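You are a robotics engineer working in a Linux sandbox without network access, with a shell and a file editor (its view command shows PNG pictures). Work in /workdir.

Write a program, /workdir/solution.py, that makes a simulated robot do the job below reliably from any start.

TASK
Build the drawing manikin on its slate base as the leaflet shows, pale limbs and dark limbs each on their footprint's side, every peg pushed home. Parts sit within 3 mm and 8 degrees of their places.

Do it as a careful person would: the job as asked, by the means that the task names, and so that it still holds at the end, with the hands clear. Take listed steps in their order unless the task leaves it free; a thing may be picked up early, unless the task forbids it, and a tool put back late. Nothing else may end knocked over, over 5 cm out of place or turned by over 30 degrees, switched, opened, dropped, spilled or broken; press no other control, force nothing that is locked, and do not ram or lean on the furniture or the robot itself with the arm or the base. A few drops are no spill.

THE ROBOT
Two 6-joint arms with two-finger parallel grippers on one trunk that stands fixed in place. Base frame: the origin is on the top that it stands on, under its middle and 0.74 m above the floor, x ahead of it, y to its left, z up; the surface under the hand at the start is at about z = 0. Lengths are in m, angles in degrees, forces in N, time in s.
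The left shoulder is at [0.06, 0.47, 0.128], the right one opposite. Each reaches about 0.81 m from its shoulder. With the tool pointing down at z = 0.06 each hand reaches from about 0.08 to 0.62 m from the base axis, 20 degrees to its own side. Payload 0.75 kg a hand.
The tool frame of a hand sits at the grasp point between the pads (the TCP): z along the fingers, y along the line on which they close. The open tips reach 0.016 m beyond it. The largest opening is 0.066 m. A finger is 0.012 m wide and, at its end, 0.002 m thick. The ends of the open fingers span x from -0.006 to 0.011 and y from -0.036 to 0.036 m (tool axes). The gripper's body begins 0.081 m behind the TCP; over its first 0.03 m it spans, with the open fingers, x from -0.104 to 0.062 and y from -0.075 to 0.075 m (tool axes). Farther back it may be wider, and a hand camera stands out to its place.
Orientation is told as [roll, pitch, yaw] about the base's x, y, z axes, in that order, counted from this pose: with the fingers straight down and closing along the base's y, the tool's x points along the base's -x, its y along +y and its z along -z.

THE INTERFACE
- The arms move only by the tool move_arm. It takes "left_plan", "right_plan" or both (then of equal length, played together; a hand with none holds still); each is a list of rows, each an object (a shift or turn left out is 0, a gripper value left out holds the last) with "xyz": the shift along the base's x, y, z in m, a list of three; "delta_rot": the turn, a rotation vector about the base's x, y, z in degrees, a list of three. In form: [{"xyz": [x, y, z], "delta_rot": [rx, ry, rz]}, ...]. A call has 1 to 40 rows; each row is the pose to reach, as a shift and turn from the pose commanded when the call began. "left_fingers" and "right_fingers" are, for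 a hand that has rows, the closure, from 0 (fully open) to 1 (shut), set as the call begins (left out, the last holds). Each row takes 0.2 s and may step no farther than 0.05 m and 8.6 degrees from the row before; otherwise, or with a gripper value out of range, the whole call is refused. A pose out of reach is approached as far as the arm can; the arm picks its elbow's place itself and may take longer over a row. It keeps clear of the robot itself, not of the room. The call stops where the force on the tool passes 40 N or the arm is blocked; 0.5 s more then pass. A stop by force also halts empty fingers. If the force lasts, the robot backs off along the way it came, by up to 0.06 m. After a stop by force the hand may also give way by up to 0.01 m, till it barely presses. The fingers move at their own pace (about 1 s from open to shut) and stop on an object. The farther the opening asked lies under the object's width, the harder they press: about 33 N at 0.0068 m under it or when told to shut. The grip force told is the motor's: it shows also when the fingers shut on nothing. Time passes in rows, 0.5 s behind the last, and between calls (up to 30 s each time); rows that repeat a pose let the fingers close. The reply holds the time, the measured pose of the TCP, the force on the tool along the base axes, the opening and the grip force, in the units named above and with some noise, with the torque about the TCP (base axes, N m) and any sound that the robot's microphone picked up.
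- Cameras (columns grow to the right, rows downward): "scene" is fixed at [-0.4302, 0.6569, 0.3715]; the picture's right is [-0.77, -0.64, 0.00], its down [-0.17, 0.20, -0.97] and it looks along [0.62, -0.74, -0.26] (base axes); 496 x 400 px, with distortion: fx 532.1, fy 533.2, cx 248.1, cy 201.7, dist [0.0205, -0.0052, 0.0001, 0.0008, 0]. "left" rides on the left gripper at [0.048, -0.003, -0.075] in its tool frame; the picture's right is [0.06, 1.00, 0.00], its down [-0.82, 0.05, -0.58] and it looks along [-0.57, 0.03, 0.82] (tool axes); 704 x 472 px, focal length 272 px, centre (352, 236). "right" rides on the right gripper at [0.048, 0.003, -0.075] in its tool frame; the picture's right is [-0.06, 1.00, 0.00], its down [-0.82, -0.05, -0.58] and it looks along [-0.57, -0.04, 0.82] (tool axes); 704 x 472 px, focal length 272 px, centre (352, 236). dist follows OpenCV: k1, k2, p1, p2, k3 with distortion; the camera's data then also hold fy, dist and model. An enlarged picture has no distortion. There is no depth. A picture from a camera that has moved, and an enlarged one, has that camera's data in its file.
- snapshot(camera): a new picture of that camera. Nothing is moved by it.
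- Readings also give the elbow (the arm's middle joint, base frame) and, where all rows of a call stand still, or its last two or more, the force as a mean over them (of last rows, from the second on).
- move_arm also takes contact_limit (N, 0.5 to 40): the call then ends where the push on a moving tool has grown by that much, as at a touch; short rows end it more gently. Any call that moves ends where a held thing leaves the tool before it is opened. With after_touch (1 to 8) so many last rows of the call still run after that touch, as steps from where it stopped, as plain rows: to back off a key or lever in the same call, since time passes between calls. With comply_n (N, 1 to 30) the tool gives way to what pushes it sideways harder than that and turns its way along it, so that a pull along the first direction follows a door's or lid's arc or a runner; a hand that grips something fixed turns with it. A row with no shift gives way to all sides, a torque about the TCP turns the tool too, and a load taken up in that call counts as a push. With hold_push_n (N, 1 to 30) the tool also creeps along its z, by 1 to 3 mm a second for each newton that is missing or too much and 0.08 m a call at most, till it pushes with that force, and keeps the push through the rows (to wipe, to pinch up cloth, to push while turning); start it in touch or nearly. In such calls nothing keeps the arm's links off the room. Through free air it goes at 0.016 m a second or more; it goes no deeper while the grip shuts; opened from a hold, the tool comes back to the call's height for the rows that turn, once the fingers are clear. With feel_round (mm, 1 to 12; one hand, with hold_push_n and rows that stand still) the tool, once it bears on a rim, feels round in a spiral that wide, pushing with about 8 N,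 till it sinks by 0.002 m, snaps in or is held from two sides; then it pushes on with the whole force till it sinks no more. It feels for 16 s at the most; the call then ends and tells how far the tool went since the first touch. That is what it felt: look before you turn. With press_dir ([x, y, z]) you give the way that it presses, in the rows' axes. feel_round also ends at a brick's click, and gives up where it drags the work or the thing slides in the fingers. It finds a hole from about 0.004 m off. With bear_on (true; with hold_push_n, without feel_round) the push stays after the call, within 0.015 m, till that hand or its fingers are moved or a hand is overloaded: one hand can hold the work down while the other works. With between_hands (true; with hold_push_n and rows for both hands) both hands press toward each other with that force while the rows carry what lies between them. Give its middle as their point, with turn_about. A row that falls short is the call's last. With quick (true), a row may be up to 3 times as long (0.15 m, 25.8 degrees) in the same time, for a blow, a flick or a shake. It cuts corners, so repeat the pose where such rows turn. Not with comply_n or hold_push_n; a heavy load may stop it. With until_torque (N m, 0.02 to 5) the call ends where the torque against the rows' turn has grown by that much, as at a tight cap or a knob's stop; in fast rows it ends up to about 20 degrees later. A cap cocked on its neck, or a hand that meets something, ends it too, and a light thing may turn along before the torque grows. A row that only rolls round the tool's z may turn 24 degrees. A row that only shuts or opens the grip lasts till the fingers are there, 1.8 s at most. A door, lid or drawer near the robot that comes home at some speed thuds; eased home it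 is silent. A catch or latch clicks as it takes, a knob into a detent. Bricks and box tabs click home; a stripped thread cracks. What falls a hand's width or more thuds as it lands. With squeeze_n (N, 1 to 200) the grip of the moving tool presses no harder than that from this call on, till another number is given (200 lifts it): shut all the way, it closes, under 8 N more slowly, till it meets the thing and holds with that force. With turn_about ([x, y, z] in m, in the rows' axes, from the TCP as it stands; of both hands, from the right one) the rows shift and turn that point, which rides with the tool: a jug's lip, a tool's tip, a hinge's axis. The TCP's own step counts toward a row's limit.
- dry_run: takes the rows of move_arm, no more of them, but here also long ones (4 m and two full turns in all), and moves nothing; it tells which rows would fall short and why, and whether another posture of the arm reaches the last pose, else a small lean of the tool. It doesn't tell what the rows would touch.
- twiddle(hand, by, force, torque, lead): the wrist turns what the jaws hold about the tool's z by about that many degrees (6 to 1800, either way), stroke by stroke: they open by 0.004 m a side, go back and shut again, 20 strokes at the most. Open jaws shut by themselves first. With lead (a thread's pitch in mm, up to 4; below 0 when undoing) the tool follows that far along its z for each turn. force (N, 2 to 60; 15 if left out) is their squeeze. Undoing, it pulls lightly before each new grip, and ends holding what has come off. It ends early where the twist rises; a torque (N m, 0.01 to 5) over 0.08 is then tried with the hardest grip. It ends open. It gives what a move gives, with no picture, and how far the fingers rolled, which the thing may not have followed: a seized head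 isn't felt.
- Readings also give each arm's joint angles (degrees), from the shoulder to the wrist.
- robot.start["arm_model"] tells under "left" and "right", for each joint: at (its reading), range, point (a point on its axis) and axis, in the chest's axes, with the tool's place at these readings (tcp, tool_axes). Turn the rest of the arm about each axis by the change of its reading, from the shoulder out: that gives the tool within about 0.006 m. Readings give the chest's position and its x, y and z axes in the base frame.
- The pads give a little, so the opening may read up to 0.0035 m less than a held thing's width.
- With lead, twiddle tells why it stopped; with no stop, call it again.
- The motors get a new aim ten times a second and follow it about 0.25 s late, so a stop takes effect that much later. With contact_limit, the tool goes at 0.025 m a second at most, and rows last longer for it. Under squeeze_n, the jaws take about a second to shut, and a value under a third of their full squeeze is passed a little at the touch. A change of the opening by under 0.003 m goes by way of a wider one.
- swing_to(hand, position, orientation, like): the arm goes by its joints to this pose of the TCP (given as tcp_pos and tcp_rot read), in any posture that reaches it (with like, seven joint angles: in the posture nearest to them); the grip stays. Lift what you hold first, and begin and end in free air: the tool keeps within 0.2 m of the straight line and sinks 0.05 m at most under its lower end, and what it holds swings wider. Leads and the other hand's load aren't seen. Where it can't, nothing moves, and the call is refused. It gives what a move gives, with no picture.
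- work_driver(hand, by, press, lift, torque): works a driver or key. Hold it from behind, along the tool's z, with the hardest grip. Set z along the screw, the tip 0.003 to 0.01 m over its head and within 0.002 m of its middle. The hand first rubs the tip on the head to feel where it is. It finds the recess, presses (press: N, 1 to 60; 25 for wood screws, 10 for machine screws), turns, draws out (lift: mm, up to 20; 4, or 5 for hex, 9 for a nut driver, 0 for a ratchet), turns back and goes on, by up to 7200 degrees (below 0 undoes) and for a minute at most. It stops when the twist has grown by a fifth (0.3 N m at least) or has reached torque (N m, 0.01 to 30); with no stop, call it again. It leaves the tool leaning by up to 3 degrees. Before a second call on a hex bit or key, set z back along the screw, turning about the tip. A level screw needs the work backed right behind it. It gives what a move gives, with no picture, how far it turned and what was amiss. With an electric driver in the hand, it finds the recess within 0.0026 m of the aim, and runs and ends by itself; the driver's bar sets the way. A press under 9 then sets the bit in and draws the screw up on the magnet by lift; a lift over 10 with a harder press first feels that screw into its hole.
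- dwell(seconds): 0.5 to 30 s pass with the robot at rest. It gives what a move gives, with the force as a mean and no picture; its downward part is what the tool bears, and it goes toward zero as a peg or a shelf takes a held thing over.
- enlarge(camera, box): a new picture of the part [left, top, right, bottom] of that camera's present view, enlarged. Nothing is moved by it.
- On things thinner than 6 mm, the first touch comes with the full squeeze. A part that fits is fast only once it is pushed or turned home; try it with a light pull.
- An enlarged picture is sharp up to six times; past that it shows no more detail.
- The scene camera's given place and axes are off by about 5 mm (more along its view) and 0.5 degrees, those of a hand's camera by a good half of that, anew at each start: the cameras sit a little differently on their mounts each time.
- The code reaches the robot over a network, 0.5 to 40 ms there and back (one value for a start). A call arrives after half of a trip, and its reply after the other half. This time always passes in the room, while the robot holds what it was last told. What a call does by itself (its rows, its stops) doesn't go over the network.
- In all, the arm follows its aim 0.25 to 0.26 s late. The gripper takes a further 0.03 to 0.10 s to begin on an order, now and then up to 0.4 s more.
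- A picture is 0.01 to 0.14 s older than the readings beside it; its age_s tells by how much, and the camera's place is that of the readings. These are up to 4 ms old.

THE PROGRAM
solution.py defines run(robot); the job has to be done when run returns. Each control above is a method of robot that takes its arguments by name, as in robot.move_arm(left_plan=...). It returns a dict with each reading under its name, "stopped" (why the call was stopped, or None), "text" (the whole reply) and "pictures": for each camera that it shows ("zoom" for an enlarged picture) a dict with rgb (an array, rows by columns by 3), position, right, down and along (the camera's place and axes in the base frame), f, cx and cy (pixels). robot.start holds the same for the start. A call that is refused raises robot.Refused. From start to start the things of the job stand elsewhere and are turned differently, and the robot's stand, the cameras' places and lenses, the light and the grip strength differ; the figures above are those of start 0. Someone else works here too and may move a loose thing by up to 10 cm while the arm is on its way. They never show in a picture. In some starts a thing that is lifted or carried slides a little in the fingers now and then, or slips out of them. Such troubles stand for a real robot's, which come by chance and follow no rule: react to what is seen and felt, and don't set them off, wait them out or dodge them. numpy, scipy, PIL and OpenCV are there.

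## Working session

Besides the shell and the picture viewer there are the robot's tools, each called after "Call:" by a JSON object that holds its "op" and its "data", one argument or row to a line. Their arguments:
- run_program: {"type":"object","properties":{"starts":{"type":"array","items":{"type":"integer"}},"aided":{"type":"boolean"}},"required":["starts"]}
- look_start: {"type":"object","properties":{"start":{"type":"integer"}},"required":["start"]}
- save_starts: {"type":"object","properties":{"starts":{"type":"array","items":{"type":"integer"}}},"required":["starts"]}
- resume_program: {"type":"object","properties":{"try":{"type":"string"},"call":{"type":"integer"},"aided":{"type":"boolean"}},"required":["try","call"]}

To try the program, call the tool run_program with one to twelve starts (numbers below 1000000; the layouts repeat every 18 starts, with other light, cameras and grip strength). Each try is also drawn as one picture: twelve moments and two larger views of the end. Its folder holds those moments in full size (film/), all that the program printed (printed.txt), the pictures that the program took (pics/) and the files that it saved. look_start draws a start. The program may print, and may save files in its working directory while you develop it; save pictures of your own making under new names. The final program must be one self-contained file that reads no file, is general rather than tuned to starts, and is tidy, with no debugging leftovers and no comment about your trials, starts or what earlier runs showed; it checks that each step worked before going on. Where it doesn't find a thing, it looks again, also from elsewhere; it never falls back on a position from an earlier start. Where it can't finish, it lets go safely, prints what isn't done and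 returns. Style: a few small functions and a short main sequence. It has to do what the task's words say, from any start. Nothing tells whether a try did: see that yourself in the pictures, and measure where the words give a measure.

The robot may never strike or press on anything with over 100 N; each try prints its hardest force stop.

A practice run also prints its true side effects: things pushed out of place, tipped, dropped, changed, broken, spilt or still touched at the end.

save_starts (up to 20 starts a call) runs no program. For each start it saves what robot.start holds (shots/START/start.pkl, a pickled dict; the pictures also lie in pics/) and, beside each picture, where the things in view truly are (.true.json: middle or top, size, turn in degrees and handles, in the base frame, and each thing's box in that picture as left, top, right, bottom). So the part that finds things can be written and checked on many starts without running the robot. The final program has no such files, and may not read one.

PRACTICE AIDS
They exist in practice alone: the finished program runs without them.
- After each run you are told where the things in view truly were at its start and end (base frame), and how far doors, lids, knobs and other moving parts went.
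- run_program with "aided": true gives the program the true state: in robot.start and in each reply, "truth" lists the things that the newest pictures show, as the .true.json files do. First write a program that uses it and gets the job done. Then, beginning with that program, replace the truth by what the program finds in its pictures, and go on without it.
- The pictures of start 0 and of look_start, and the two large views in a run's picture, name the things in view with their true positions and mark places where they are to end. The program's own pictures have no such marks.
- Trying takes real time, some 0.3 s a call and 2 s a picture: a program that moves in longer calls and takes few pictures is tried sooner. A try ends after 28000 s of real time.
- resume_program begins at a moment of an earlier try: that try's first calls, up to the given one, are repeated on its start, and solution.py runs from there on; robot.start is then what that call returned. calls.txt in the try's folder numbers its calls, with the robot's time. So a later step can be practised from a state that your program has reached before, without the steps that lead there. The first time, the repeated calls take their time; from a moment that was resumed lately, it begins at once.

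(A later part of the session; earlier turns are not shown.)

```bash
cd /workdir && cat src/40_arm.py src/50_calibration.py src/60_planning.py
```

```text
# ---------------------------------------------------------------- an arm and its camera

OPEN = 66 * MM
STIFFNESS = np.array([170.0, 170.0, 150.0, 80.0, 80.0, 40.0])  # of the joints, N m per radian
SLACK = np.array([0.1, 0.06, 0.06, 0.15, 0.15, 0.2]) * DEG  # smaller moves are not urged fully
WIDE_BOX = [132, 0, 572, 295]  # the part of a hand's picture that the fingers leave mostly free


def read_pose(reply, side):
    rotation = Rotation.from_euler("xyz", reply[side + "_tcp_rot"], degrees=True).as_matrix()
    return pose(rotation, reply[side + "_tcp_pos"]) @ turn(y=np.pi)


def camera_pose(picture):
    axes = np.stack([picture["right"], picture["down"], picture["along"]], 1)
    return pose(Rotation.from_matrix(axes).as_matrix(), picture["position"])


def straight(start, end, step=25 * MM, angle=6 * DEG):
    """Poses along a straight line, without its start."""
    six = change(start, end)
    count = int(max(np.linalg.norm(six[:3]) / step, np.linalg.norm(six[3:]) / angle)) + 1
    return [changed(start, six * (i + 1) / count) for i in range(count)]


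def trailing(q, way):
    """By how much joints at these angles stay behind their aim, by the way that they move."""
    out = wrist_radius(q)
    sag = np.array([0, 0.19 - 2.76 * out, -0.5, 0, -0.05, 0])
    friction = np.array([0.17, 1.79 * out, 0.41, 0.22, 0.22, 0.2])
    return (sag + way * friction) * DEG


def zoom_box(lens, points, margin):
    """A box of the picture's own shape that holds these points of the camera's frame."""
    pixels = np.clip(lens.pixels(np.maximum(points, [-9, -9, 10 * MM])), 0, lens.size)
    share = np.clip(((np.ptp(pixels, axis=0) + 2 * margin) / lens.size).max(), 1 / 6, 0.95)
    half = share * lens.size / 2
    middle = np.clip((pixels.min(0) + pixels.max(0)) / 2, half, lens.size - half)
    return [int(round(edge)) for edge in (*(middle - half), *(middle + half))]


class Arm:
    """Moves in true poses: it allows for the offsets of its joints and for how they trail."""

    def __init__(self, robot, side):
        self.robot, self.side = robot, side
        self.offset = np.zeros(6)
        self.snapped, self.white = False, None
        self.note(robot.start)
        self.command = self.goal = self.pose
        self.lens = View(robot.start["pictures"][side])
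        self.told_mount = inverse(self.pose) @ camera_pose(robot.start["pictures"][side])
        self.mount = self.told_mount

    def note(self, reply):
        self.joints = joints_for(self.side, read_pose(reply, self.side))
        self.width = reply[self.side + "_width"]
        self.snapped |= "snap" in str(reply.get("heard"))
        self.reply = reply

    @property
    def pose(self):
        return forward(self.side, self.joints + self.offset)

    def aims(self, goals, lead=0):
        """The poses to command so that the hand passes through the goals."""
        behind, commands = self.joints, []
        for goal in goals:
            q = joints_for(self.side, goal) - self.offset
            behind = np.clip(behind, q - SLACK, q + SLACK)
            commands.append(forward(self.side, q + trailing(q, (q - behind) / SLACK) + lead))
        return commands

    def swing(self, goal):
        """Goes through free air; afterwards the commanded pose is known for certain."""
        command, = self.aims([goal])
        angles = Rotation.from_matrix((command @ turn(y=np.pi))[:3, :3]).as_euler("xyz", True)
        posture = np.insert(np.degrees(joints_for(self.side, command)), 2, 0)
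        self.note(self.robot.swing_to(hand=self.side, position=command[:3, 3].tolist(),
                                      orientation=angles.tolist(), like=posture.tolist()))
        self.command, self.goal = command, goal

    def plan(self, commands):
        steps = [change(self.command, command) for command in commands]
        return {self.side + "_plan": [
            {"xyz": step[:3].tolist(), "delta_rot": np.degrees(step[3:]).tolist()} for step in steps]}

    def reaches(self, goals):
        """Whether the arm can pass through these poses without meeting the robot itself."""
        postures = [joints_for(self.side, goal) - self.offset for goal in goals]
        way_there = np.linspace(self.joints, postures[0], 12)[1:-1]
        reply = self.robot.dry_run(**self.plan([forward(self.side, q + trailing(q, 0))
                                                for q in (*way_there, *postures)]))
        short = re.findall(r"row (\d+)", str(reply.get(f"{self.side} hand would fall short")))
        return all(int(row) <= len(way_there) for row in short)

    def send(self, commands, opening=None):
        fingers = {} if opening is None else {
            self.side + "_fingers": float(np.clip(1 - opening / OPEN, 0, 1))}
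        for first in range(0, len(commands), 40):
            batch = commands[first:first + 40]
            reply = self.robot.move_arm(**self.plan(batch), **fingers)
            self.note(reply)
            if reply["stopped"]:
                self.command, self.goal = read_pose(reply, self.side), self.pose
                raise Trouble(f"the {self.side} arm stopped: {reply['stopped']}")
            self.command = batch[-1]

    def play(self, goals, opening=None, lead=0):
        """Passes through these poses, one a row; the lead is added to the joints' aims."""
        self.send(self.aims(goals, lead), opening)
        self.goal = goals[-1]

    def go(self, *goals, step=20 * MM, opening=None):
        legs = zip((self.goal,) + goals, goals)
        path = [p for start, end in legs for p in straight(start, end, step)]
        self.play(path + path[-1:], opening)

    def grip(self, opening):
        self.send([self.command] * 6, opening)

    def relax(self):
        """Stops pressing on whatever the hand touches."""
        self.play([self.pose] * 2)

    def settle(self, tolerance=1.1 * MM):
        """Urges the joints on till the hand is at its goal."""
        lead = np.zeros(6)
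        for _ in range(6):
            if distance(self.goal, self.pose) < tolerance:
                return
            lead += 0.5 * (joints_for(self.side, self.goal) - self.offset - self.joints)
            self.play([self.goal], lead=np.clip(lead, -0.7 * DEG, 0.7 * DEG))
        if distance(self.goal, self.pose) > 3 * tolerance:
            raise Trouble(f"the {self.side} hand does not get to its place")

    def look(self, points=None, margin=20, box=WIDE_BOX):
        """A picture from the hand, enlarged round these points of the room if there are any."""
        if points is not None:
            box = zoom_box(self.lens, apply(inverse(self.pose @ self.mount), points), margin)
        picture = self.robot.enlarge(camera=self.side, box=box)["pictures"]["zoom"]
        self.joints = joints_for(self.side, camera_pose(picture) @ inverse(self.told_mount))
        fingers = (finger_pieces(self.width), inverse(self.mount))
        return View(picture, self.pose @ self.mount, [fingers], self.white)


# ---------------------------------------------------------------- calibration

WORK_SPOT = np.array([0.17, 0.0, 0.02])  # where the hands look first: between the arms, ahead
# Views of the base: turn away from the arm's plane and tilt in degrees, and distance.
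CALIBRATION_VIEWS = [(0, -5, 0.24), (55, 15, 0.27), (0, 35, 0.28), (-55, 15, 0.27), (0, 28, 0.38)]


def bearing(side, point):
    return np.arctan2(*(point - shoulder(side))[1::-1])


def vantage(side, point, swerve=0.0, tilt=0.0, away=0.3):
    """A pose of the tool in which its camera has a point in plain view."""
    ahead = away * np.array([-np.sin(12 * DEG), 0, np.cos(12 * DEG)]) + [0.048, 0, -0.075]
    return tool_pose(point, bearing(side, point) + swerve, tilt) @ shift(*-ahead)


def rest_pose(side):
    return tool_pose((0.2, 0.33 * SIDES[side], 0.25), -45 * DEG * SIDES[side], 0)


def calibrate_mount(arm):
    """Finds how the camera sits on the hand, from the outlines of the fingers."""
    views = []
    for opening in (20 * MM, OPEN):
        arm.grip(opening)
        views.append(arm.look(box=[18, 0, 686, 448]))

    def scene(six):
        return [(view, [(view.riders[0][0], inverse(arm.told_mount @ nudge(six)))])
                for view in views]

    six = fit(scene, np.multiply((3, 3, 3, 0.4, 0.4, 0.4), MM_DEG), reach=24)
    dbg('mount',six*U6,support(scene(six), [0]))
    if support(scene(six), [0]) < 0.5:
        raise Trouble(f"the {arm.side} camera does not show the fingers")
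    arm.mount, arm.white = arm.told_mount @ nudge(six), white_of(views[-1])


def sight_base(arm, point, away=0.33, swerve=0.0, tilt=0.0):
    """Looks for the base round a point: the joints' readings and its pose in the tool's frame."""
    arm.go(vantage(arm.side, point, swerve, tilt, away), step=30 * MM)
    base = see_base(arm.look())
    return None if base is None else (arm, arm.joints, inverse(arm.pose) @ base)


def solve_offsets(arms, sightings):
    """Sets the joints' offsets with which all sightings show one level base; gives that base."""
    def seen(arm, joints, base):
        return forward(arm.side, joints + arm.offset) @ base

    def misses(values):
        for arm, offset in zip(arms, values[3:].reshape(-1, 6)):
            arm.offset = offset
        base = shift(*values[:2]) @ turn(z=values[2])
        errors = [change(base, seen(*sighting)) / MM_DEG for sighting in sightings]
        return np.append(np.divide(errors, (1.5, 1.5, 1.5, 0.5, 0.5, 0.3)), values[3:] / (2.5 * DEG))

    last = seen(*sightings[-1])
    start = np.r_[last[:2, 3], yaw_of(last), np.ravel([arm.offset for arm in arms])]
    values = least_squares(misses, start, loss="soft_l1").x
    dbg('offsets',values[:2]*1000,values[2:]/DEG,np.abs(misses(values)[:-12]).max())
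    if np.abs(misses(values)).max() > 5:
        raise Trouble("the views of the base do not agree")
    return shift(*values[:2]) @ turn(z=values[2])


def calibrate(arms):
    """Measures the errors of both cameras and arms on the bare base; gives the base's pose."""
    sightings = []
    for arm in arms:
        arm.offset = np.zeros(6)
        arm.swing(rest_pose(arm.side))
    for arm in arms:
        calibrate_mount(arm)
        places = [WORK_SPOT + (x, y * SIDES[arm.side], 0)
                  for x, y in ((0, 0.05), (0, -0.04), (0, 0.14), (0.08, 0.05), (-0.07, 0.05))]
        sighting = next(filter(None, (sight_base(arm, place) for place in places)), None)
        if sighting is None:
            raise Trouble("the base is not in sight")
        sightings.append(sighting)
        base = solve_offsets(arms, sightings)
        for swerve, tilt, away in CALIBRATION_VIEWS:
            sighting = sight_base(arm, base[:3, 3], away, swerve * DEG, tilt * DEG)
            if sighting is not None:
                sightings.append(sighting)
                base = solve_offsets(arms, sightings)
        arm.go(rest_pose(arm.side), step=30 * MM)
        if sum(sighting[0] is arm for sighting in sightings) < 5:
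            raise Trouble("the base showed in too few views")
    return base


# ---------------------------------------------------------------- keeping clear

def box(x, y, z):
    return MM * np.array([(a, b, c) for a in x for b in y for c in z], float)


def post(x, y, radius, height, lean=0.0):
    levels = np.arange(0, height + 1, 20)
    return loft(levels, radius, x=x + lean * levels, y=y, section=ROUND[::2])


GRIPPER_BODY = [box((-108, 64), (-76, 76), (-125, -81)), box((28, 70), (-24, 24), (-95, -64)),
                box((-45, 45), (-45, 45), (-240, -125))]
# The robot's own pole and shoulders, and the slope beyond which the leaflet may stand.
FIXTURES = np.vstack([post(0, 0, 52, 80), post(0, 0, 28, 500, -0.2),
                      post(60, 470, 98, 40), post(60, 470, 65, 160),
                      post(60, -470, 98, 40), post(60, -470, 65, 160),
                      [(0.325 + 0.55 * z, y, z) for z in np.arange(0, 0.25, 0.03)
                       for y in np.arange(-0.33, 0.3, 0.03)]])
OVER_PARTS = 0.118  # things are carried above this height


def scatter(pieces):
    """Points on and in the pieces of a shape, to stand for it as an obstacle."""
    random, points = np.random.default_rng(0), []
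    for cloud, _ in pieces:
        count = int(np.ptp(cloud, axis=0).sum() / (2 * MM))
        ends = cloud[random.integers(len(cloud), size=(2, count))]
        points += [ends[0], ends[0] + random.random((count, 1)) * (ends[1] - ends[0])]
    return np.vstack(points)


class Solid:
    """Convex pieces that ride on the tool, each wrapped in a few planes."""

    NORMALS = np.array([n / np.linalg.norm(n) for n in box(*[(-1, 0, 1)] * 3) if n.any()])

    def __init__(self, clouds):
        self.corners = np.vstack(clouds)
        self.pieces = []
        for cloud in clouds:
            normals = self.NORMALS
            if len(cloud) < 8:
                normals = np.vstack([normals, ConvexHull(cloud).equations[:, :3]])
            self.pieces.append((normals.T, (cloud @ normals.T).max(0)))

    def clearance(self, tool, points, far=30 * MM):
        local = apply(inverse(tool), points)
        local = local[((local > self.corners.min(0) - far) & (local < self.corners.max(0) + far)).all(1)]
        return min((local @ normals - bounds).max(1).min(initial=far)
                   for normals, bounds in self.pieces)

    def lowest(self, tool):
        return (self.corners @ tool[2, :3]).min() + tool[2, 3]


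def hand_solid(opening, load=()):
    return Solid(GRIPPER_BODY + [cloud for cloud, _ in finger_pieces(opening)] + list(load))


def strain(q):
    """How awkward a posture is; infinite if it is beyond the arm."""
    room = np.minimum(q - JOINT_RANGE[0], JOINT_RANGE[1] - q) / DEG
    if room.min() < 0 or wrist_radius(q) < 0.06:
        return np.inf
    tight = np.append(1 - room / 20, 2 - wrist_radius(q) / 0.06)
    return 3 * (np.maximum(tight, 0) ** 2).sum() + (q[3] / (40 * DEG)) ** 2 + (q[5] / (120 * DEG)) ** 2


def joint_path(side, postures):
    """Poses of the tool, a row apart, as the joints pass evenly through some postures."""
    for a, b in zip(postures, postures[1:]):
        rates = np.array([jacobian(side, q) @ (b - a) for q in (a, (a + b) / 2, b)])
        count = int((np.linalg.norm(rates.reshape(3, 2, 3), axis=2) / (30 * MM, 7 * DEG)).max()) + 1
        yield from (forward(side, q) for q in np.linspace(a, b, count + 1)[1:])


def route(side, start, goal, solid, obstacles):
    """A path through free air, as direct as can be found."""
    margin = min(22 * MM, *(solid.clearance(end, obstacles) - 2 * MM for end in (start, goal)))
    floor = min(OVER_PARTS, solid.lowest(start), solid.lowest(goal)) - 4 * MM
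    a, b = joints_for(side, start), joints_for(side, goal)
    random = np.random.default_rng(0)
    for spread in np.linspace(0, 0.8, 400):
        vias = np.linspace(a, b, 4)[1:3] + spread * random.normal(size=(2, 6)) * (1, 1, 1, 0, 0.5, 0)
        if all(strain(q) < np.inf for q in vias) and all(
                solid.lowest(tool) > floor and solid.clearance(tool, obstacles) > margin
                for tool in joint_path(side, [a, *vias, b])):
            dbg('route',spread,margin*1000,floor*1000)
            return list(joint_path(side, [a, *vias, b]))
    raise Trouble(f"the {side} arm finds no free way")


# ---------------------------------------------------------------- choosing a grip

# For each kind, in mm: the height on its axis at which it is gripped, how far the finger tips
# pass that point, and its width there; and whether the grip may face any way round the axis.
GRIPS = {"foot": (20.5, 4.5, 17, True), "shin": (43, 10, 22, True), "thigh": (45, 10, 27.5, True),
         "pelvis": (14, 7, 35.5, False), "chest": (36, 8, 38, False), "neck": (10, 4, 18, True),
         "head": (26, 8, 32, True), "upper arm": (9.5, 4.5, 24, False),
         "forearm": (16, 8, 17.5, True), "hand": (13, 5, 13, False)}
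FINGER_TIP = MM * np.array([3.5, 0, 16.3])


class Grip:
    """A way to take a part up: which arm, and how the part then sits in its tool's frame."""

    def __init__(self, arm, part, tilt, facing, twist=np.eye(4), seating=np.eye(4)):
        height, bite, width, _ = GRIPS[part.kind]
        self.arm, self.part, self.tilt, self.twist, self.seating = arm, part, tilt, twist, seating
        self.pinch = shift(*FINGER_TIP) @ shift(z=-bite * MM)
        self.held = self.pinch @ inverse(tool_pose((0, 0, height * MM), facing, tilt))
        self.width, self.opening = width * MM, min(OPEN, (width + 22) * MM)

    def load(self):
        return [apply(self.held, cloud) for cloud in self.part.coarse]

    def taking(self):
        """The tool's poses at the part, just off its pin, and over all other parts."""
        at = self.part.pose @ self.twist @ inverse(self.held)
        lean = max(np.arccos(-at[2, 2]) - 15 * DEG, 0)
        outward = -at[:2, 2] / max(np.linalg.norm(at[:2, 2]), 1e-6)
        rise = max(OVER_PARTS - 16 * MM - apply(self.part.pose, self.part.cloud)[:, 2].min(), 0.02)
        off = shift(z=16 * MM) @ at
        return at, off, shift(*outward * np.tan(lean) * rise, rise) @ off

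    def placing(self, seat):
        """The tool's poses with the part home, just over its peg, and standing off."""
        at = seat @ self.seating @ inverse(self.held)
        over = shift(z=self.part.peg_length + 10 * MM) @ at
        return at, over, shift(z=15 * MM) @ over @ shift(0, 25 * MM * SIDES[self.arm.side], -25 * MM)


def pass_cost(side, tools, solid, obstacles):
    """How awkward and how tight it is to pass through some poses."""
    cost = max(strain(joints_for(side, tool)) for tool in tools)
    if cost == np.inf:
        return cost
    path = [tools[0]] + [p for a, b in zip(tools, tools[1:]) for p in straight(a, b)]
    clearance = min(solid.clearance(tool, obstacles) for tool in path)
    return np.inf if clearance < 3 * MM else cost + 6 * max(0, 1 - clearance / (18 * MM)) ** 2


def grips_for(arm, part, seat, obstacles):
    """The grips with which an arm can both take a part and place it, the easiest first."""
    ground = apply(part.pose, part.cloud)[:, 2].min()
    facings = [0] if part.round else np.arange(0, 360, 10 if GRIPS[part.kind][3] else 180) * DEG
    beside_seat = obstacles[np.linalg.norm(obstacles - seat[:3, 3], axis=1) > 35 * MM]
    liked = (10 if part.kind == "foot" else 28) * DEG
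    ranked = []
    for tilt, facing in ((t * DEG, f) for t in range(0, 75, 5) for f in facings):
        grips = [Grip(arm, part, tilt, facing, seating=twist) for twist in part.alike()]
        hand, laden = hand_solid(grips[0].opening), hand_solid(grips[0].opening, grips[0].load())
        places = [pass_cost(arm.side, grip.placing(seat), hand, beside_seat) for grip in grips]
        for twist in part.alike() if min(places) < np.inf else ():
            grip = Grip(arm, part, tilt, facing, twist, grips[np.argmin(places)].seating)
            if hand.lowest(grip.taking()[0]) > ground + MM:
                cost = 2 * min(places) + pass_cost(arm.side, grip.taking(), laden, obstacles)
                about_face = not part.round and twist[0, 0] * grip.seating[0, 0] < 0
                ranked.append((cost + ((tilt - liked) / (15 * DEG)) ** 2 + 5 * about_face, grip))
    dbg('costs',sorted((round(float(c),1),round(g.tilt/DEG)) for c,g in ranked)[:4])
    return [grip for cost, grip in sorted(ranked, key=lambda item: item[0]) if cost < np.inf]
```

```bash
cd /workdir && cat src/70_bench.py src/80_job.py
```

```text
# ---------------------------------------------------------------- what is where

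class Bench:
    """The arms and what they have seen of the base and the parts."""

    def __init__(self, robot):
        self.arms = [Arm(robot, side) for side in SIDES]
        self.parts = kit()
        self.base = None

    def figure(self, but=None):
        """The pieces of the base and of all that is built on it, in the base's frame."""
        return BASE_PIECES + [(apply(part.place, cloud), tone) for part in self.parts
                              if part.home and part is not but for cloud, tone in part.pieces]

    def things(self, but=None):
        loose = [part for part in self.parts if part.pose is not None and part is not but]
        return [(self.figure(), self.base)] + [(part.pieces, part.pose) for part in loose]

    def obstacles(self, but=None):
        return np.vstack([FIXTURES] + [apply(frame, scatter(pieces))
                                       for pieces, frame in self.things(but)])

    def travel(self, arm, goal, load=(), opening=None):
        """Takes a hand through free air to a pose, once the other hand is out of the way."""
        for other in self.arms:
            if other is not arm and distance(other.goal, rest_pose(other.side)) > 0.01:
                self.move(other, rest_pose(other.side))
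        self.move(arm, goal, load, opening)

    def move(self, arm, goal, load=(), opening=None):
        path = route(arm.side, arm.goal, goal, hand_solid(OPEN, load), self.obstacles())
        arm.play(path + [goal], opening)

    def survey(self, arm):
        """Looks over an arm's own side of the table and notes the parts that stand there."""
        views = []
        for x, y in ((0.15, 0.13), (0.15, 0.21), (0.16, 0.29)):
            point = np.array([x, y * SIDES[arm.side], 0.02])
            self.travel(arm, vantage(arm.side, point, tilt=-5 * DEG), opening=OPEN)
            views.append(arm.look())
        for part in self.parts:
            if part.pose is not None and part.pose[1, 3] * SIDES[arm.side] > 0:
                part.pose = None
        for part in sorted(self.parts, key=lambda part: -part.volume):
            if part.pose is None and not part.home:
                blobs = [blob for view in views for blob in blobs_in(view, self.things())
                         if view.on_level(blob.centre, 0.03)[1] * SIDES[arm.side] > 0]
                frame, belief = see_part(views, blobs, part, [shift(z=MAT_TOP)],
                                         (4, 4, 3, 0.3, 0.3, 8), self.things())
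                if frame is not None: dbg('seen',part.name,belief,chk(arm,part,frame))
                if belief > 0.6:
                    part.pose = max((frame @ twist for twist in part.alike()),
                                    key=lambda turned: turned[0, 0] - turned[1, 0])


# ---------------------------------------------------------------- taking a part

def look_at_part(bench, arm, part, spread):
    """Takes a close look at a loose part and notes its pose."""
    view = arm.look(apply(part.pose, part.cloud), 28)
    frame, share = fit_thing([view], part.pieces, part.pose, spread, 60, bench.things(but=part))
    dbg('locate',change(part.pose,frame)*U6,share,agreement([view],part,frame,bench.things(but=part)),chk(arm,part,frame))
    if share * agreement([view], part, frame, bench.things(but=part)) < 0.3:
        part.pose = None
        raise Trouble(f"the {part.name} is not where it was")
    part.pose = frame


def choose_grip(bench, part):
    for arm in sorted(bench.arms, key=lambda arm: -part.pose[1, 3] * SIDES[arm.side]):
        for grip in grips_for(arm, part, bench.base @ part.place, bench.obstacles(but=part)):
            at, off, over = grip.taking()
            if arm.reaches([over, off, at, shift(z=-12 * MM) @ at]):
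                return grip
    raise Trouble(f"no grip reaches the {part.name}")


def take(bench, part):
    """Picks a part up and lifts it clear of the others."""
    grip = choose_grip(bench, part)
    arm = grip.arm
    dbg('grip',arm.side,grip.tilt/DEG,joints_for(arm.side,grip.taking()[0])/DEG,joints_for(arm.side,grip.placing(bench.base@part.place)[0])/DEG)
    bench.travel(arm, grip.taking()[2], opening=OPEN)
    look_at_part(bench, arm, part, (5, 5, 3, 0.2, 0.2, 4))
    arm.go(grip.taking()[1], step=15 * MM, opening=grip.opening)
    look_at_part(bench, arm, part, (2, 2, 2, 0.2, 0.2, 2))
    arm.go(grip.taking()[0], step=5 * MM)
    arm.settle()
    dbg('grasp err',change(arm.goal,arm.pose)*U6)
    arm.grip(0)
    dbg('width',arm.width*1000,grip.width*1000)
    if not -5 * MM < arm.width - grip.width < 2 * MM:
        raise Trouble(f"the fingers did not close on the {part.name} as they should")
    grip.held = inverse(arm.pose) @ part.pose @ grip.twist
    _, off, over = grip.taking()
    arm.play(straight(arm.pose, off, 4 * MM) + straight(off, over, 15 * MM))
    part.pose = None
    grip.held = shift(y=-apply(grip.held, (0, 0, GRIPS[part.kind][0] * MM))[1]) @ grip.held
    return grip


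# ---------------------------------------------------------------- setting a part on its peg

def see_seat(bench, part, views, spread=(4, 4, 3, 0.3, 0.3, 0.7)):
    """Notes where the figure stands; gives the pose in which the part is home."""
    base, share = fit_thing(views, bench.figure(), bench.base, spread, 60,
                            pivot=bench.base @ part.place)
    dbg('figure',change(bench.base@part.place,base@part.place)*U6,share)
    if share < 0.45:
        raise Trouble("the figure is not where it was")
    bench.base, carrier = base, part.carrier
    if carrier is None or carrier.kind not in SLIP_FITS:
        return base @ part.place
    # A carrier that is not fast has some play of its own.
    frame, share = fit_thing(views, carrier.pieces, base @ carrier.place,
                             (1, 1, 1, 0.5, 0.5, 0.01 if carrier.round else 1), 20,
                             [(bench.figure(but=carrier), base)], base @ part.place)
    dbg('carrier',change(base@part.place,frame@inverse(carrier.place)@part.place)*U6,share)
    return frame @ inverse(carrier.place) @ part.place


def look_at_seat(bench, grip, earlier=()):
    """Measures how the part sits in the hand; gives the view and the part's seat."""
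    arm, part = grip.arm, grip.part
    lower = apply(arm.pose @ grip.held, part.cloud[part.cloud[:, 2] < 45 * MM])
    view = arm.look(np.vstack([lower, apply(bench.base @ part.place, loft([-35, 0], 18))]))
    view.riders.append((part.pieces, inverse(arm.mount) @ grip.held))
    seat = see_seat(bench, part, [*earlier, view])
    view.riders.pop()
    for spread in ((1.2, 0.4, 1.2, 1.2, 1.5, 1.2), (5, 1, 5, 6, 15, 6)):
        frame, share = fit_thing([view], part.pieces, arm.pose @ grip.held, spread, int(20 * spread[0]),
                                 [(bench.figure(), bench.base)], arm.pose @ grip.pinch)
        dbg('held',change(np.eye(4),inverse(grip.pinch)@inverse(arm.pose)@frame@inverse(grip.held)@grip.pinch)*U6,share)
        if share > 0.55:
            grip.held = inverse(arm.pose) @ frame
            view.riders.append((part.pieces, inverse(arm.mount) @ grip.held))
            return view, seat
    raise Trouble(f"the {part.name} does not show in the hand")


def press_home(grip, seat):
    """Lowers the part onto its peg, steering it to the middle, and pushes it as far as it goes."""
    arm, peg_top, slips = grip.arm, grip.part.peg_length, grip.part.kind in SLIP_FITS
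    arm.snapped = False
    steer, push, waited = np.zeros(6), 0.0, 0
    height = change(seat, arm.pose @ grip.held)[2]
    while not arm.snapped and waited < 3 and height > (-0.7 if slips else -4) * MM:
        inside = height < peg_top - 2 * MM
        moves = jacobian(arm.side, arm.joints + arm.offset, grip.held)
        drop = 3 * MM if inside else np.clip((height - peg_top) / 2, 1.5 * MM, 4 * MM)
        arm.play([shift(z=max(height - drop, -1.5 * MM if slips else -5 * MM)) @ seat @ inverse(grip.held)],
                 lead=steer - push * moves[2] / STIFFNESS)
        miss = change(seat, arm.pose @ grip.held)
        dbg('down',miss*U6,push,arm.reply[arm.side+'_contact_force'],trunk())
        most = 12 if inside and not slips else 2 if miss[2] > 1.5 * MM else 0
        if height - miss[2] < 0.5 * MM:
            push, waited = push + 1, waited + (push >= most)
        push, height = min(push, most), miss[2]
        if not inside:
            steer -= 0.4 * np.linalg.solve(moves, miss * (1, 1, 0, 1, 1, 1))
    arm.relax()


def place(bench, grip):
    """Carries a part to the figure and pushes it home."""
    arm, part = grip.arm, grip.part
    bench.base = levelled(bench.base, 0)
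    bench.travel(arm, grip.placing(bench.base @ part.place)[2], grip.load())
    for _ in range(6):
        view, seat = look_at_seat(bench, grip)
        arm.go(grip.placing(seat)[1], step=10 * MM)
        _, seat = look_at_seat(bench, grip, [view])
        press_home(grip, seat @ grip.seating)
        if arm.snapped:
            return
        gap = change(look_at_seat(bench, grip)[1], arm.pose @ grip.held)[:3]
        dbg('gap',gap*1000,final(arm,part))
        if part.kind in SLIP_FITS and np.linalg.norm(gap) < 3 * MM:
            return
        lifted = shift(z=grip.placing(seat)[1][2, 3] - arm.pose[2, 3]) @ arm.pose
        arm.play(straight(arm.pose, lifted, 4 * MM))
        arm.go(grip.placing(seat)[2], step=10 * MM)
    raise Trouble(f"the {part.name} does not go home")


def let_go(bench, grip):
    """Opens the fingers, backs away, and checks that the part stays in its place."""
    arm, part = grip.arm, grip.part
    arm.grip(grip.opening)
    arm.go(shift(z=10 * MM) @ arm.goal @ shift(z=-60 * MM), step=12 * MM)
    seat = bench.base @ part.place
    view = arm.look(apply(seat, np.vstack([part.cloud, loft([-35], 18)])))
    base, s0 = fit_thing([view], bench.figure(), bench.base, (2, 2, 2, 0.3, 0.3, 0.7), 30, [(part.pieces, seat)], seat)
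    seat = base @ part.place
    frame, share = fit_thing([view], part.pieces, seat, (1, 1, 1.5, 1, 1, 4), 30, [(bench.figure(), base)], seat)
    dbg('check',change(seat,frame)*U6,s0,share,final(arm,part))
    part.home = True
    arm.go(arm.goal @ shift(z=-30 * MM))


def run(robot):
    bench = Bench(robot)
    if bench.base is None:
        bench.base = calibrate(bench.arms)
        for arm in bench.arms[::-1]:
            bench.survey(arm)
    for part in (part for part in bench.parts if not part.home):
        dbg('=====',part.name,keep(bench))
        grip = take(bench, part)
        place(bench, grip)
        let_go(bench, grip)
    for arm in bench.arms:
        bench.move(arm, rest_pose(arm.side))
    dbg('END',ending(robot,bench))
```

```bash
cd /workdir && cat dev/hook.py dev/env.py dev/d.py dev/ov.py dev/tr.py dev/sub.py mk.sh rs.sh; ls runs | tail -12
```

```text
# ======== dev hook
import pickle as _pk, time as _tm, traceback as _tb
_LOG=[];_TXT=[];_OV=[]
np.set_printoptions(precision=2,suppress=True,linewidth=200)
def dbg(*a): _TXT.append('[%d] '%len(_LOG)+' '.join(('%.2f'%x if isinstance(x,(float,np.floating)) else str(x)) for x in a))
U6=np.r_[[1000]*3,[1/DEG]*3]
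def overlay(view,bodies):
    im=(255*(np.clip(view.image,0,255)/255.)**0.8).astype('u1');o=Outline(view,bodies);b=o.match(1.2)[1]
    for p,w in zip(view.pixels(o.points),b): cv2.circle(im,(int(round(p[0])),int(round(p[1]))),1,(0,255,0) if w>0.35 else (255,0,0),-1)
    return im[:,:,::-1].copy()
_fit=fit
def fit(scene,spread,*a,**k):
    x=_fit(scene,spread,*a,**k)
    if _OVER[0]:
        for i,(v,b) in enumerate(scene(x)[-2:]): _OV.append((len(_LOG),cv2.imencode('.jpg',overlay(v,b),[1,80])[1]))
    return x
_OVER=[True]
_TR={}
def _true(name,pieces):
    t=_TR.get(name)
    if t is None: return None
    V=np.vstack([c for c,_ in pieces]);mid=(V.min(0)+V.max(0))/2;T=turn(z=t['yaw']*DEG);T[:3,3]=np.array(t['centre'])-T[:3,:3]@mid;return T,t['tilt']
def _nm(p): return ('%s manikin %s'%(p.tone,p.kind)) if p.place[0,3] else 'manikin '+p.kind
def chk(arm,p,frame):
    t=_true(_nm(p),p.pieces)
    return '' if t is None else 'vs truth %s tilt %s'%(np.round(change(t[0],frame)*U6,1),t[1])
def final(arm,p):
    t=_true(_nm(p),p.pieces);b=_true('manikin base',BASE_PIECES)
    return '' if t is None or b is None else 'TRUE %s tilt %s'%(np.round(change(p.place,inverse(b[0])@t[0])*U6,1)[[0,1,2,5]],t[1])
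def trunk():
    t=_TR.get('manikin chest');return 'tilt %d'%t['tilt'] if t and t['centre'][2]>.2 else ''
def ending(robot,bench):
    robot.snapshot(camera='scene');return '; '.join(p.name+' '+final(None,p)[5:] for p in bench.parts[6:])
def _seen(truth):
    for t in truth or []:
        o=_TR.get(t['name'])
        if o and 'centre' in t and t['centre'][2]<.07 and o['centre'][2]<.07 and np.hypot(*np.subtract(t['centre'],o['centre'])[:2])>.004: dbg('MOVED',t['name'],o['centre'],t['centre'],o.get('yaw'),t.get('yaw'),t.get('tilt'))
        _TR[t['name']]=t
class _Proxy:
    def __init__(s,r): s._r=r;s.start=r.start;s.Refused=r.Refused;_seen(r.start.get('truth'))
    def __getattr__(s,name):
        def call(**kw):
            t=_tm.time()
            try: r=getattr(s._r,name)(**kw)
            except s.Refused as e:
                _LOG.append(dict(name=name,kw=kw,refused=str(e)));dbg('REFUSED',name,e);raise
            d={k:v for k,v in r.items() if k!='pictures'}
            d['pics']={k:{a:b for a,b in v.items() if a!='rgb'} for k,v in r.get('pictures',{}).items()}
            _LOG.append(dict(name=name,kw=kw,reply=d,real=_tm.time()-t))
            _seen(r.get('truth'))
            odd={k:v for k,v in d.items() if v and k not in('text','t','truth','pics','taken') and not k.startswith(('left_','right_','chest','left joints','right joints')) and name not in('enlarge','dry_run')}
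            if odd: dbg('NOTE',name,odd)
            return r
        return call
_STATES={}
_FIELDS=('offset','white','command','goal','mount')
def keep(bench):
    _STATES[len(_LOG)+_BASE[0]]=_pk.dumps(dict(arms=[{k:getattr(a,k) for k in _FIELDS} for a in bench.arms],parts=[{k:getattr(p,k) for k in('pose','home')} for p in bench.parts],bench={k:v for k,v in vars(bench).items() if k not in('arms','parts','robot')},truth=_TR,
        start=_START[0]));return len(_LOG)+_BASE[0]
_BASE=[0];_START=[None]
def _slim(s): return dict({k:v for k,v in s.items() if k.startswith(('left_','right_'))},pictures={k:{a:b for a,b in v.items() if a!='rgb'} for k,v in s['pictures'].items()})
def _resume(proxy):
    global calibrate
    import base64
    S=_pk.loads(base64.b64decode(_RESUME[1]));_BASE[0]=_RESUME[0];now=proxy.start;_TR.update(S['truth'])
    proxy.start=S['start']
    for p in proxy.start['pictures'].values(): p['rgb']=np.zeros((472,704,3),'u1')
    init=Bench.__init__
    def restore(self,robot):
        init(self,robot);vars(self).update(S['bench'])
        for a,d in zip(self.arms,S['arms']): vars(a).update(d);a.note(now)
        for p,d in zip(self.parts,S['parts']): vars(p).update(d)
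    Bench.__init__=restore
_run=run
def run(robot):
    t=_tm.time()
    try:
        proxy=_Proxy(robot)
        if '_RESUME' in globals(): _resume(proxy)
        _START[0]=_slim(proxy.start);_run(proxy)
    except Exception: dbg(_tb.format_exc());print(_tb.format_exc()[-600:])
    finally:
        dbg('real',_tm.time()-t,'cpu',_tm.process_time())
        _pk.dump(dict(start=robot.start,log=_LOG),open('log.pkl','wb'));_pk.dump(_STATES,open('states.pkl','wb'));_pk.dump(_OV,open('ov.pkl','wb'));open('dbg.txt','w').write('\n'.join(_TXT)+'\n')
import glob,pickle,sys,os,json
exec(''.join(open(f).read() for f in sorted(glob.glob('/workdir/src/*.py'))))
np.set_printoptions(precision=2,suppress=True,linewidth=200)
U6=np.r_[[1000]*3,[1/DEG]*3]
def rundir(p): return p if os.path.isdir(p) else sorted(glob.glob('/workdir/runs/'+p+'*'))[-1]
def load(p): return pickle.load(open(rundir(p)+'/log.pkl','rb'))
def track(p,side):
    """per call: (n, joint rows commanded, joints read, force, entry)"""
    D=load(p);cmd=read_pose(D['start'],side);out=[]
    for n,l in enumerate(D['log']):
        if 'reply' not in l: continue
        k=l['kw']
        if l['name']=='swing_to' and k['hand']==side: rows=[read_pose({side+'_tcp_pos':k['position'],side+'_tcp_rot':k['orientation']},side)]
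        elif l['name']=='move_arm' and side+'_plan' in k: rows=[changed(cmd,np.r_[r['xyz'],np.radians(r['delta_rot'])]) for r in k[side+'_plan']]
        else: continue
        r=l['reply'];out.append((n+1,np.array([joints_for(side,c) for c in [cmd]+rows]),joints_for(side,read_pose(r,side)),np.array(r.get(side+'_mean force',r[side+'_contact_force'])),l));cmd=rows[-1]
    return out
def pictures(p):
    """call number -> picture dict (with rgb, camera, last reading), and the merged truth"""
    run=rundir(p);D=load(p);files=[f for f in sorted(glob.glob(run+'/pics/*.png'),key=lambda f:int(os.path.basename(f).split('_')[0])) if not os.path.basename(f).startswith('000')]
    out={};last=D['start'];truth={t['name']:t for t in last.get('truth',[])};k=0
    for n,l in enumerate(D['log']):
        r=l.get('reply')
        if not r: continue
        if 'left_tcp_pos' in r: last=r
        truth.update({t['name']:t for t in r.get('truth',[])})
        if r['pics']: out[n+1]=dict(list(r['pics'].values())[0],file=files[k],cam=l['kw'].get('camera'),last=last,truth=dict(truth));k+=1
    return out,truth,D
def view_of(c):
    v=View(dict(c,rgb=cv2.imread(c['file'])[:,:,::-1]))
    if c['cam'] in SIDES: v.joints=joints_for(c['cam'],read_pose(c['last'],c['cam']));v.width=c['last'][c['cam']+'_width']
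    return v
def show(ims,cols,sc=1):
    ims=[cv2.resize(np.clip(i,0,255).astype('u1'),None,fx=sc,fy=sc,interpolation=cv2.INTER_AREA) for i in ims];ims=[i if i.ndim==3 else np.dstack([i]*3) for i in ims]
    while len(ims)%cols: ims.append(ims[0]*0)
    cv2.imwrite('/tmp/a.png',np.vstack([np.hstack(ims[i:i+cols]) for i in range(0,len(ims),cols)])[:,:,::-1])
def overlay(view,bodies,r=1):
    im=np.clip(view.image,0,255).astype('u1').copy();o=Outline(view,bodies);b=o.match(1.2)[1]
    for p,w in zip(view.pixels(o.points),b): cv2.circle(im,(int(round(p[0])),int(round(p[1]))),r,(0,255,0) if w>0.35 else (255,0,0),-1)
    return im
def truepose(t,pieces):
    V=np.vstack([c for c,_ in pieces]);mid=(V.min(0)+V.max(0))/2;T=turn(z=t['yaw']*DEG);T[:3,3]=np.array(t['centre'])-T[:3,:3]@mid;T[2,3]=t['foot_top_z'][0];return T
if os.path.exists('/tmp/a.png'): os.remove('/tmp/a.png')
def state(p):
    S=pickle.load(open(rundir(p)+'/states.pkl','rb'));return {k:pickle.loads(v) for k,v in S.items()}
def cal_view(c,S):
    """calibrated view of a logged picture; .tool = tool pose"""
    side=c['cam'];a=S['arms'][list(SIDES).index(side)];v=view_of(c);st=S['start']
    told=inverse(forward(side,joints_for(side,read_pose(st,side))))@camera_pose(st['pictures'][side])
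    v.tool=forward(side,joints_for(side,camera_pose(c)@inverse(told))+a['offset']);v.camera=v.tool@a['mount'];v.white=a['white'];v.riders=[(finger_pieces(v.width),inverse(a['mount']))];return v
PARTS={p.name:p for p in kit()}
"""d.py run [from-part [to-part]]: compact view of dbg.txt"""
import sys,re,glob
run=sorted(glob.glob('/workdir/runs/'+sys.argv[1]+'*'))[0];on=len(sys.argv)<3;o=[]
def flush():
    if o: print('   ',' | '.join(o));o.clear()
for l in open(run+'/dbg.txt'):
    if '=====' in l:
        if not on and sys.argv[2] in l: on=True
        elif on and len(sys.argv)>3 and sys.argv[3] in l: break
    if not on or '] route' in l or 'grasp err' in l: continue
    if '] down' in l:
        n=re.findall(r'-?\d+\.?\d*',l);o.append(('' if o else '[%s] '%n[0])+'%.1f,%.1f,%.1f p%d F%d'%tuple(float(n[i]) for i in(1,2,3,7,10))+(' t'+n[-1] if 'tilt' in l and n[-1]!='0' else ''));continue
    if "'heard': 'snap'" in l: o.append('SNAP');continue
    flush();print(re.sub(r'(\.\d)\d(?=[^\[]*\])',r'\1',re.sub(r' +',' ',l.rstrip()))[:150])
flush()
"""ov.py run cols scale call call ... : overlays (last made at each call number) -> /tmp/a.png ; p<call> = raw picture of that call"""
import sys,pickle,cv2,numpy as np,glob,os
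def pic_files(run):
    L=pickle.load(open(run+'/log.pkl','rb'))['log']
    files=[f for f in sorted(glob.glob(run+'/pics/*.png'),key=lambda f:int(os.path.basename(f).split('_')[0])) if not os.path.basename(f).startswith('000')]
    return dict(zip([i+1 for i,l in enumerate(L) if l.get('reply',{}).get('pics')],files))
if __name__=='__main__':
    if os.path.exists('/tmp/a.png'): os.remove('/tmp/a.png')
    run=sorted(glob.glob('/workdir/runs/'+sys.argv[1]+'*'))[-1] if not os.path.isdir(sys.argv[1]) else sys.argv[1];cols=int(sys.argv[2]);sc=float(sys.argv[3])
    O=dict(pickle.load(open(run+'/ov.pkl','rb'))) if os.path.exists(run+'/ov.pkl') else {};F=pic_files(run) if os.path.exists(run+'/log.pkl') else {};ims=[]
    for a in sys.argv[4:]:
        if a[0]=='p': k=min(F,key=lambda k:abs(k-int(a[1:])));im=cv2.imread(F[k])
        elif a[0]=='f': k=a;im=cv2.imread(sorted(glob.glob(run+'/film/*'))[int(a[1:])])
        else: k=min(O,key=lambda k:abs(k-int(a)));im=cv2.imdecode(O[k],1)
        if im.shape[1]==704: im=im[::-1,::-1]
        c=np.zeros((472,704,3),'u1');s=min(472/im.shape[0],704/im.shape[1]);im=cv2.resize(im,None,fx=s,fy=s);c[:im.shape[0],:im.shape[1]]=im[:472,:704]
        c=cv2.resize(c,None,fx=sc,fy=sc,interpolation=cv2.INTER_AREA);cv2.putText(c,str(k),(3,14),0,.5,(0,255,255));ims.append(c)
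    while len(ims)%cols: ims.append(ims[0]*0)
    cv2.imwrite('/tmp/a.png',np.vstack([np.hstack(ims[i:i+cols]) for i in range(0,len(ims),cols)]))
"""tr.py run from to name.. : truth of named things in the manikin base's frame (mm; origin of the part), per call"""
exec(open('/workdir/dev/env.py').read())
D=load(sys.argv[1]);T={t['name']:t for t in D['start'].get('truth',[])}
S=pickle.load(open(rundir(sys.argv[1])+'/states.pkl','rb'))
if S: T.update(pickle.loads(S[min(S)])['truth'])
for n,l in enumerate(D['log'][:int(sys.argv[3])]):
    r=l.get('reply',{});T.update({t['name']:t for t in r.get('truth',[])})
    if n+1>=int(sys.argv[2]):
        b=T['manikin base'];B=inverse(shift(*b['centre'][:2])@turn(z=b['yaw']*DEG))
        print(n+1,r.get('heard',''),*[r.get(s+'_width') for s in SIDES if s+'_plan' in l['kw']],*['%s %s y%d t%d;'%(t['name'][-5:],np.round(apply(B,t['centre'])*1e3,1),t['yaw']-b['yaw'],t['tilt']) for t in r.get('truth',[]) if t['name'].replace('manikin ','') in sys.argv[4:]])
def sub(f,a,b,c=1):
    f='/workdir/'+f;s=open(f).read();assert a in s,(f,a);open(f,'w').write(s.replace(a,b) if c==0 else s.replace(a,b,c))
def between(f,a,b,new):
    f='/workdir/'+f;s=open(f).read();i=s.index(a);j=s.index(b,i) if b else len(s);open(f,'w').write(s[:i]+new+s[j:])
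#!/bin/bash
# ./mk.sh [extra files]: development build with logging hook
cd /workdir; cat src/*.py "$@" dev/hook.py > solution.py; python3 -c "import solution"
#!/bin/bash
# ./rs.sh run call [extra]: development build that resumes from a kept state
cd /workdir; python3 -c "
import pickle,base64
print('_RESUME=(%d,%r)'%($2,base64.b64encode(pickle.load(open('runs/$1/states.pkl','rb'))[$2])))" > /tmp/resume.py; shift; shift; ./mk.sh /tmp/resume.py "$@"
024_start25
025_start25
026_start25
027_start25
028_start0
028_start10
028_start11
028_start12
028_start13
028_start5
028_start6
028_start7
```

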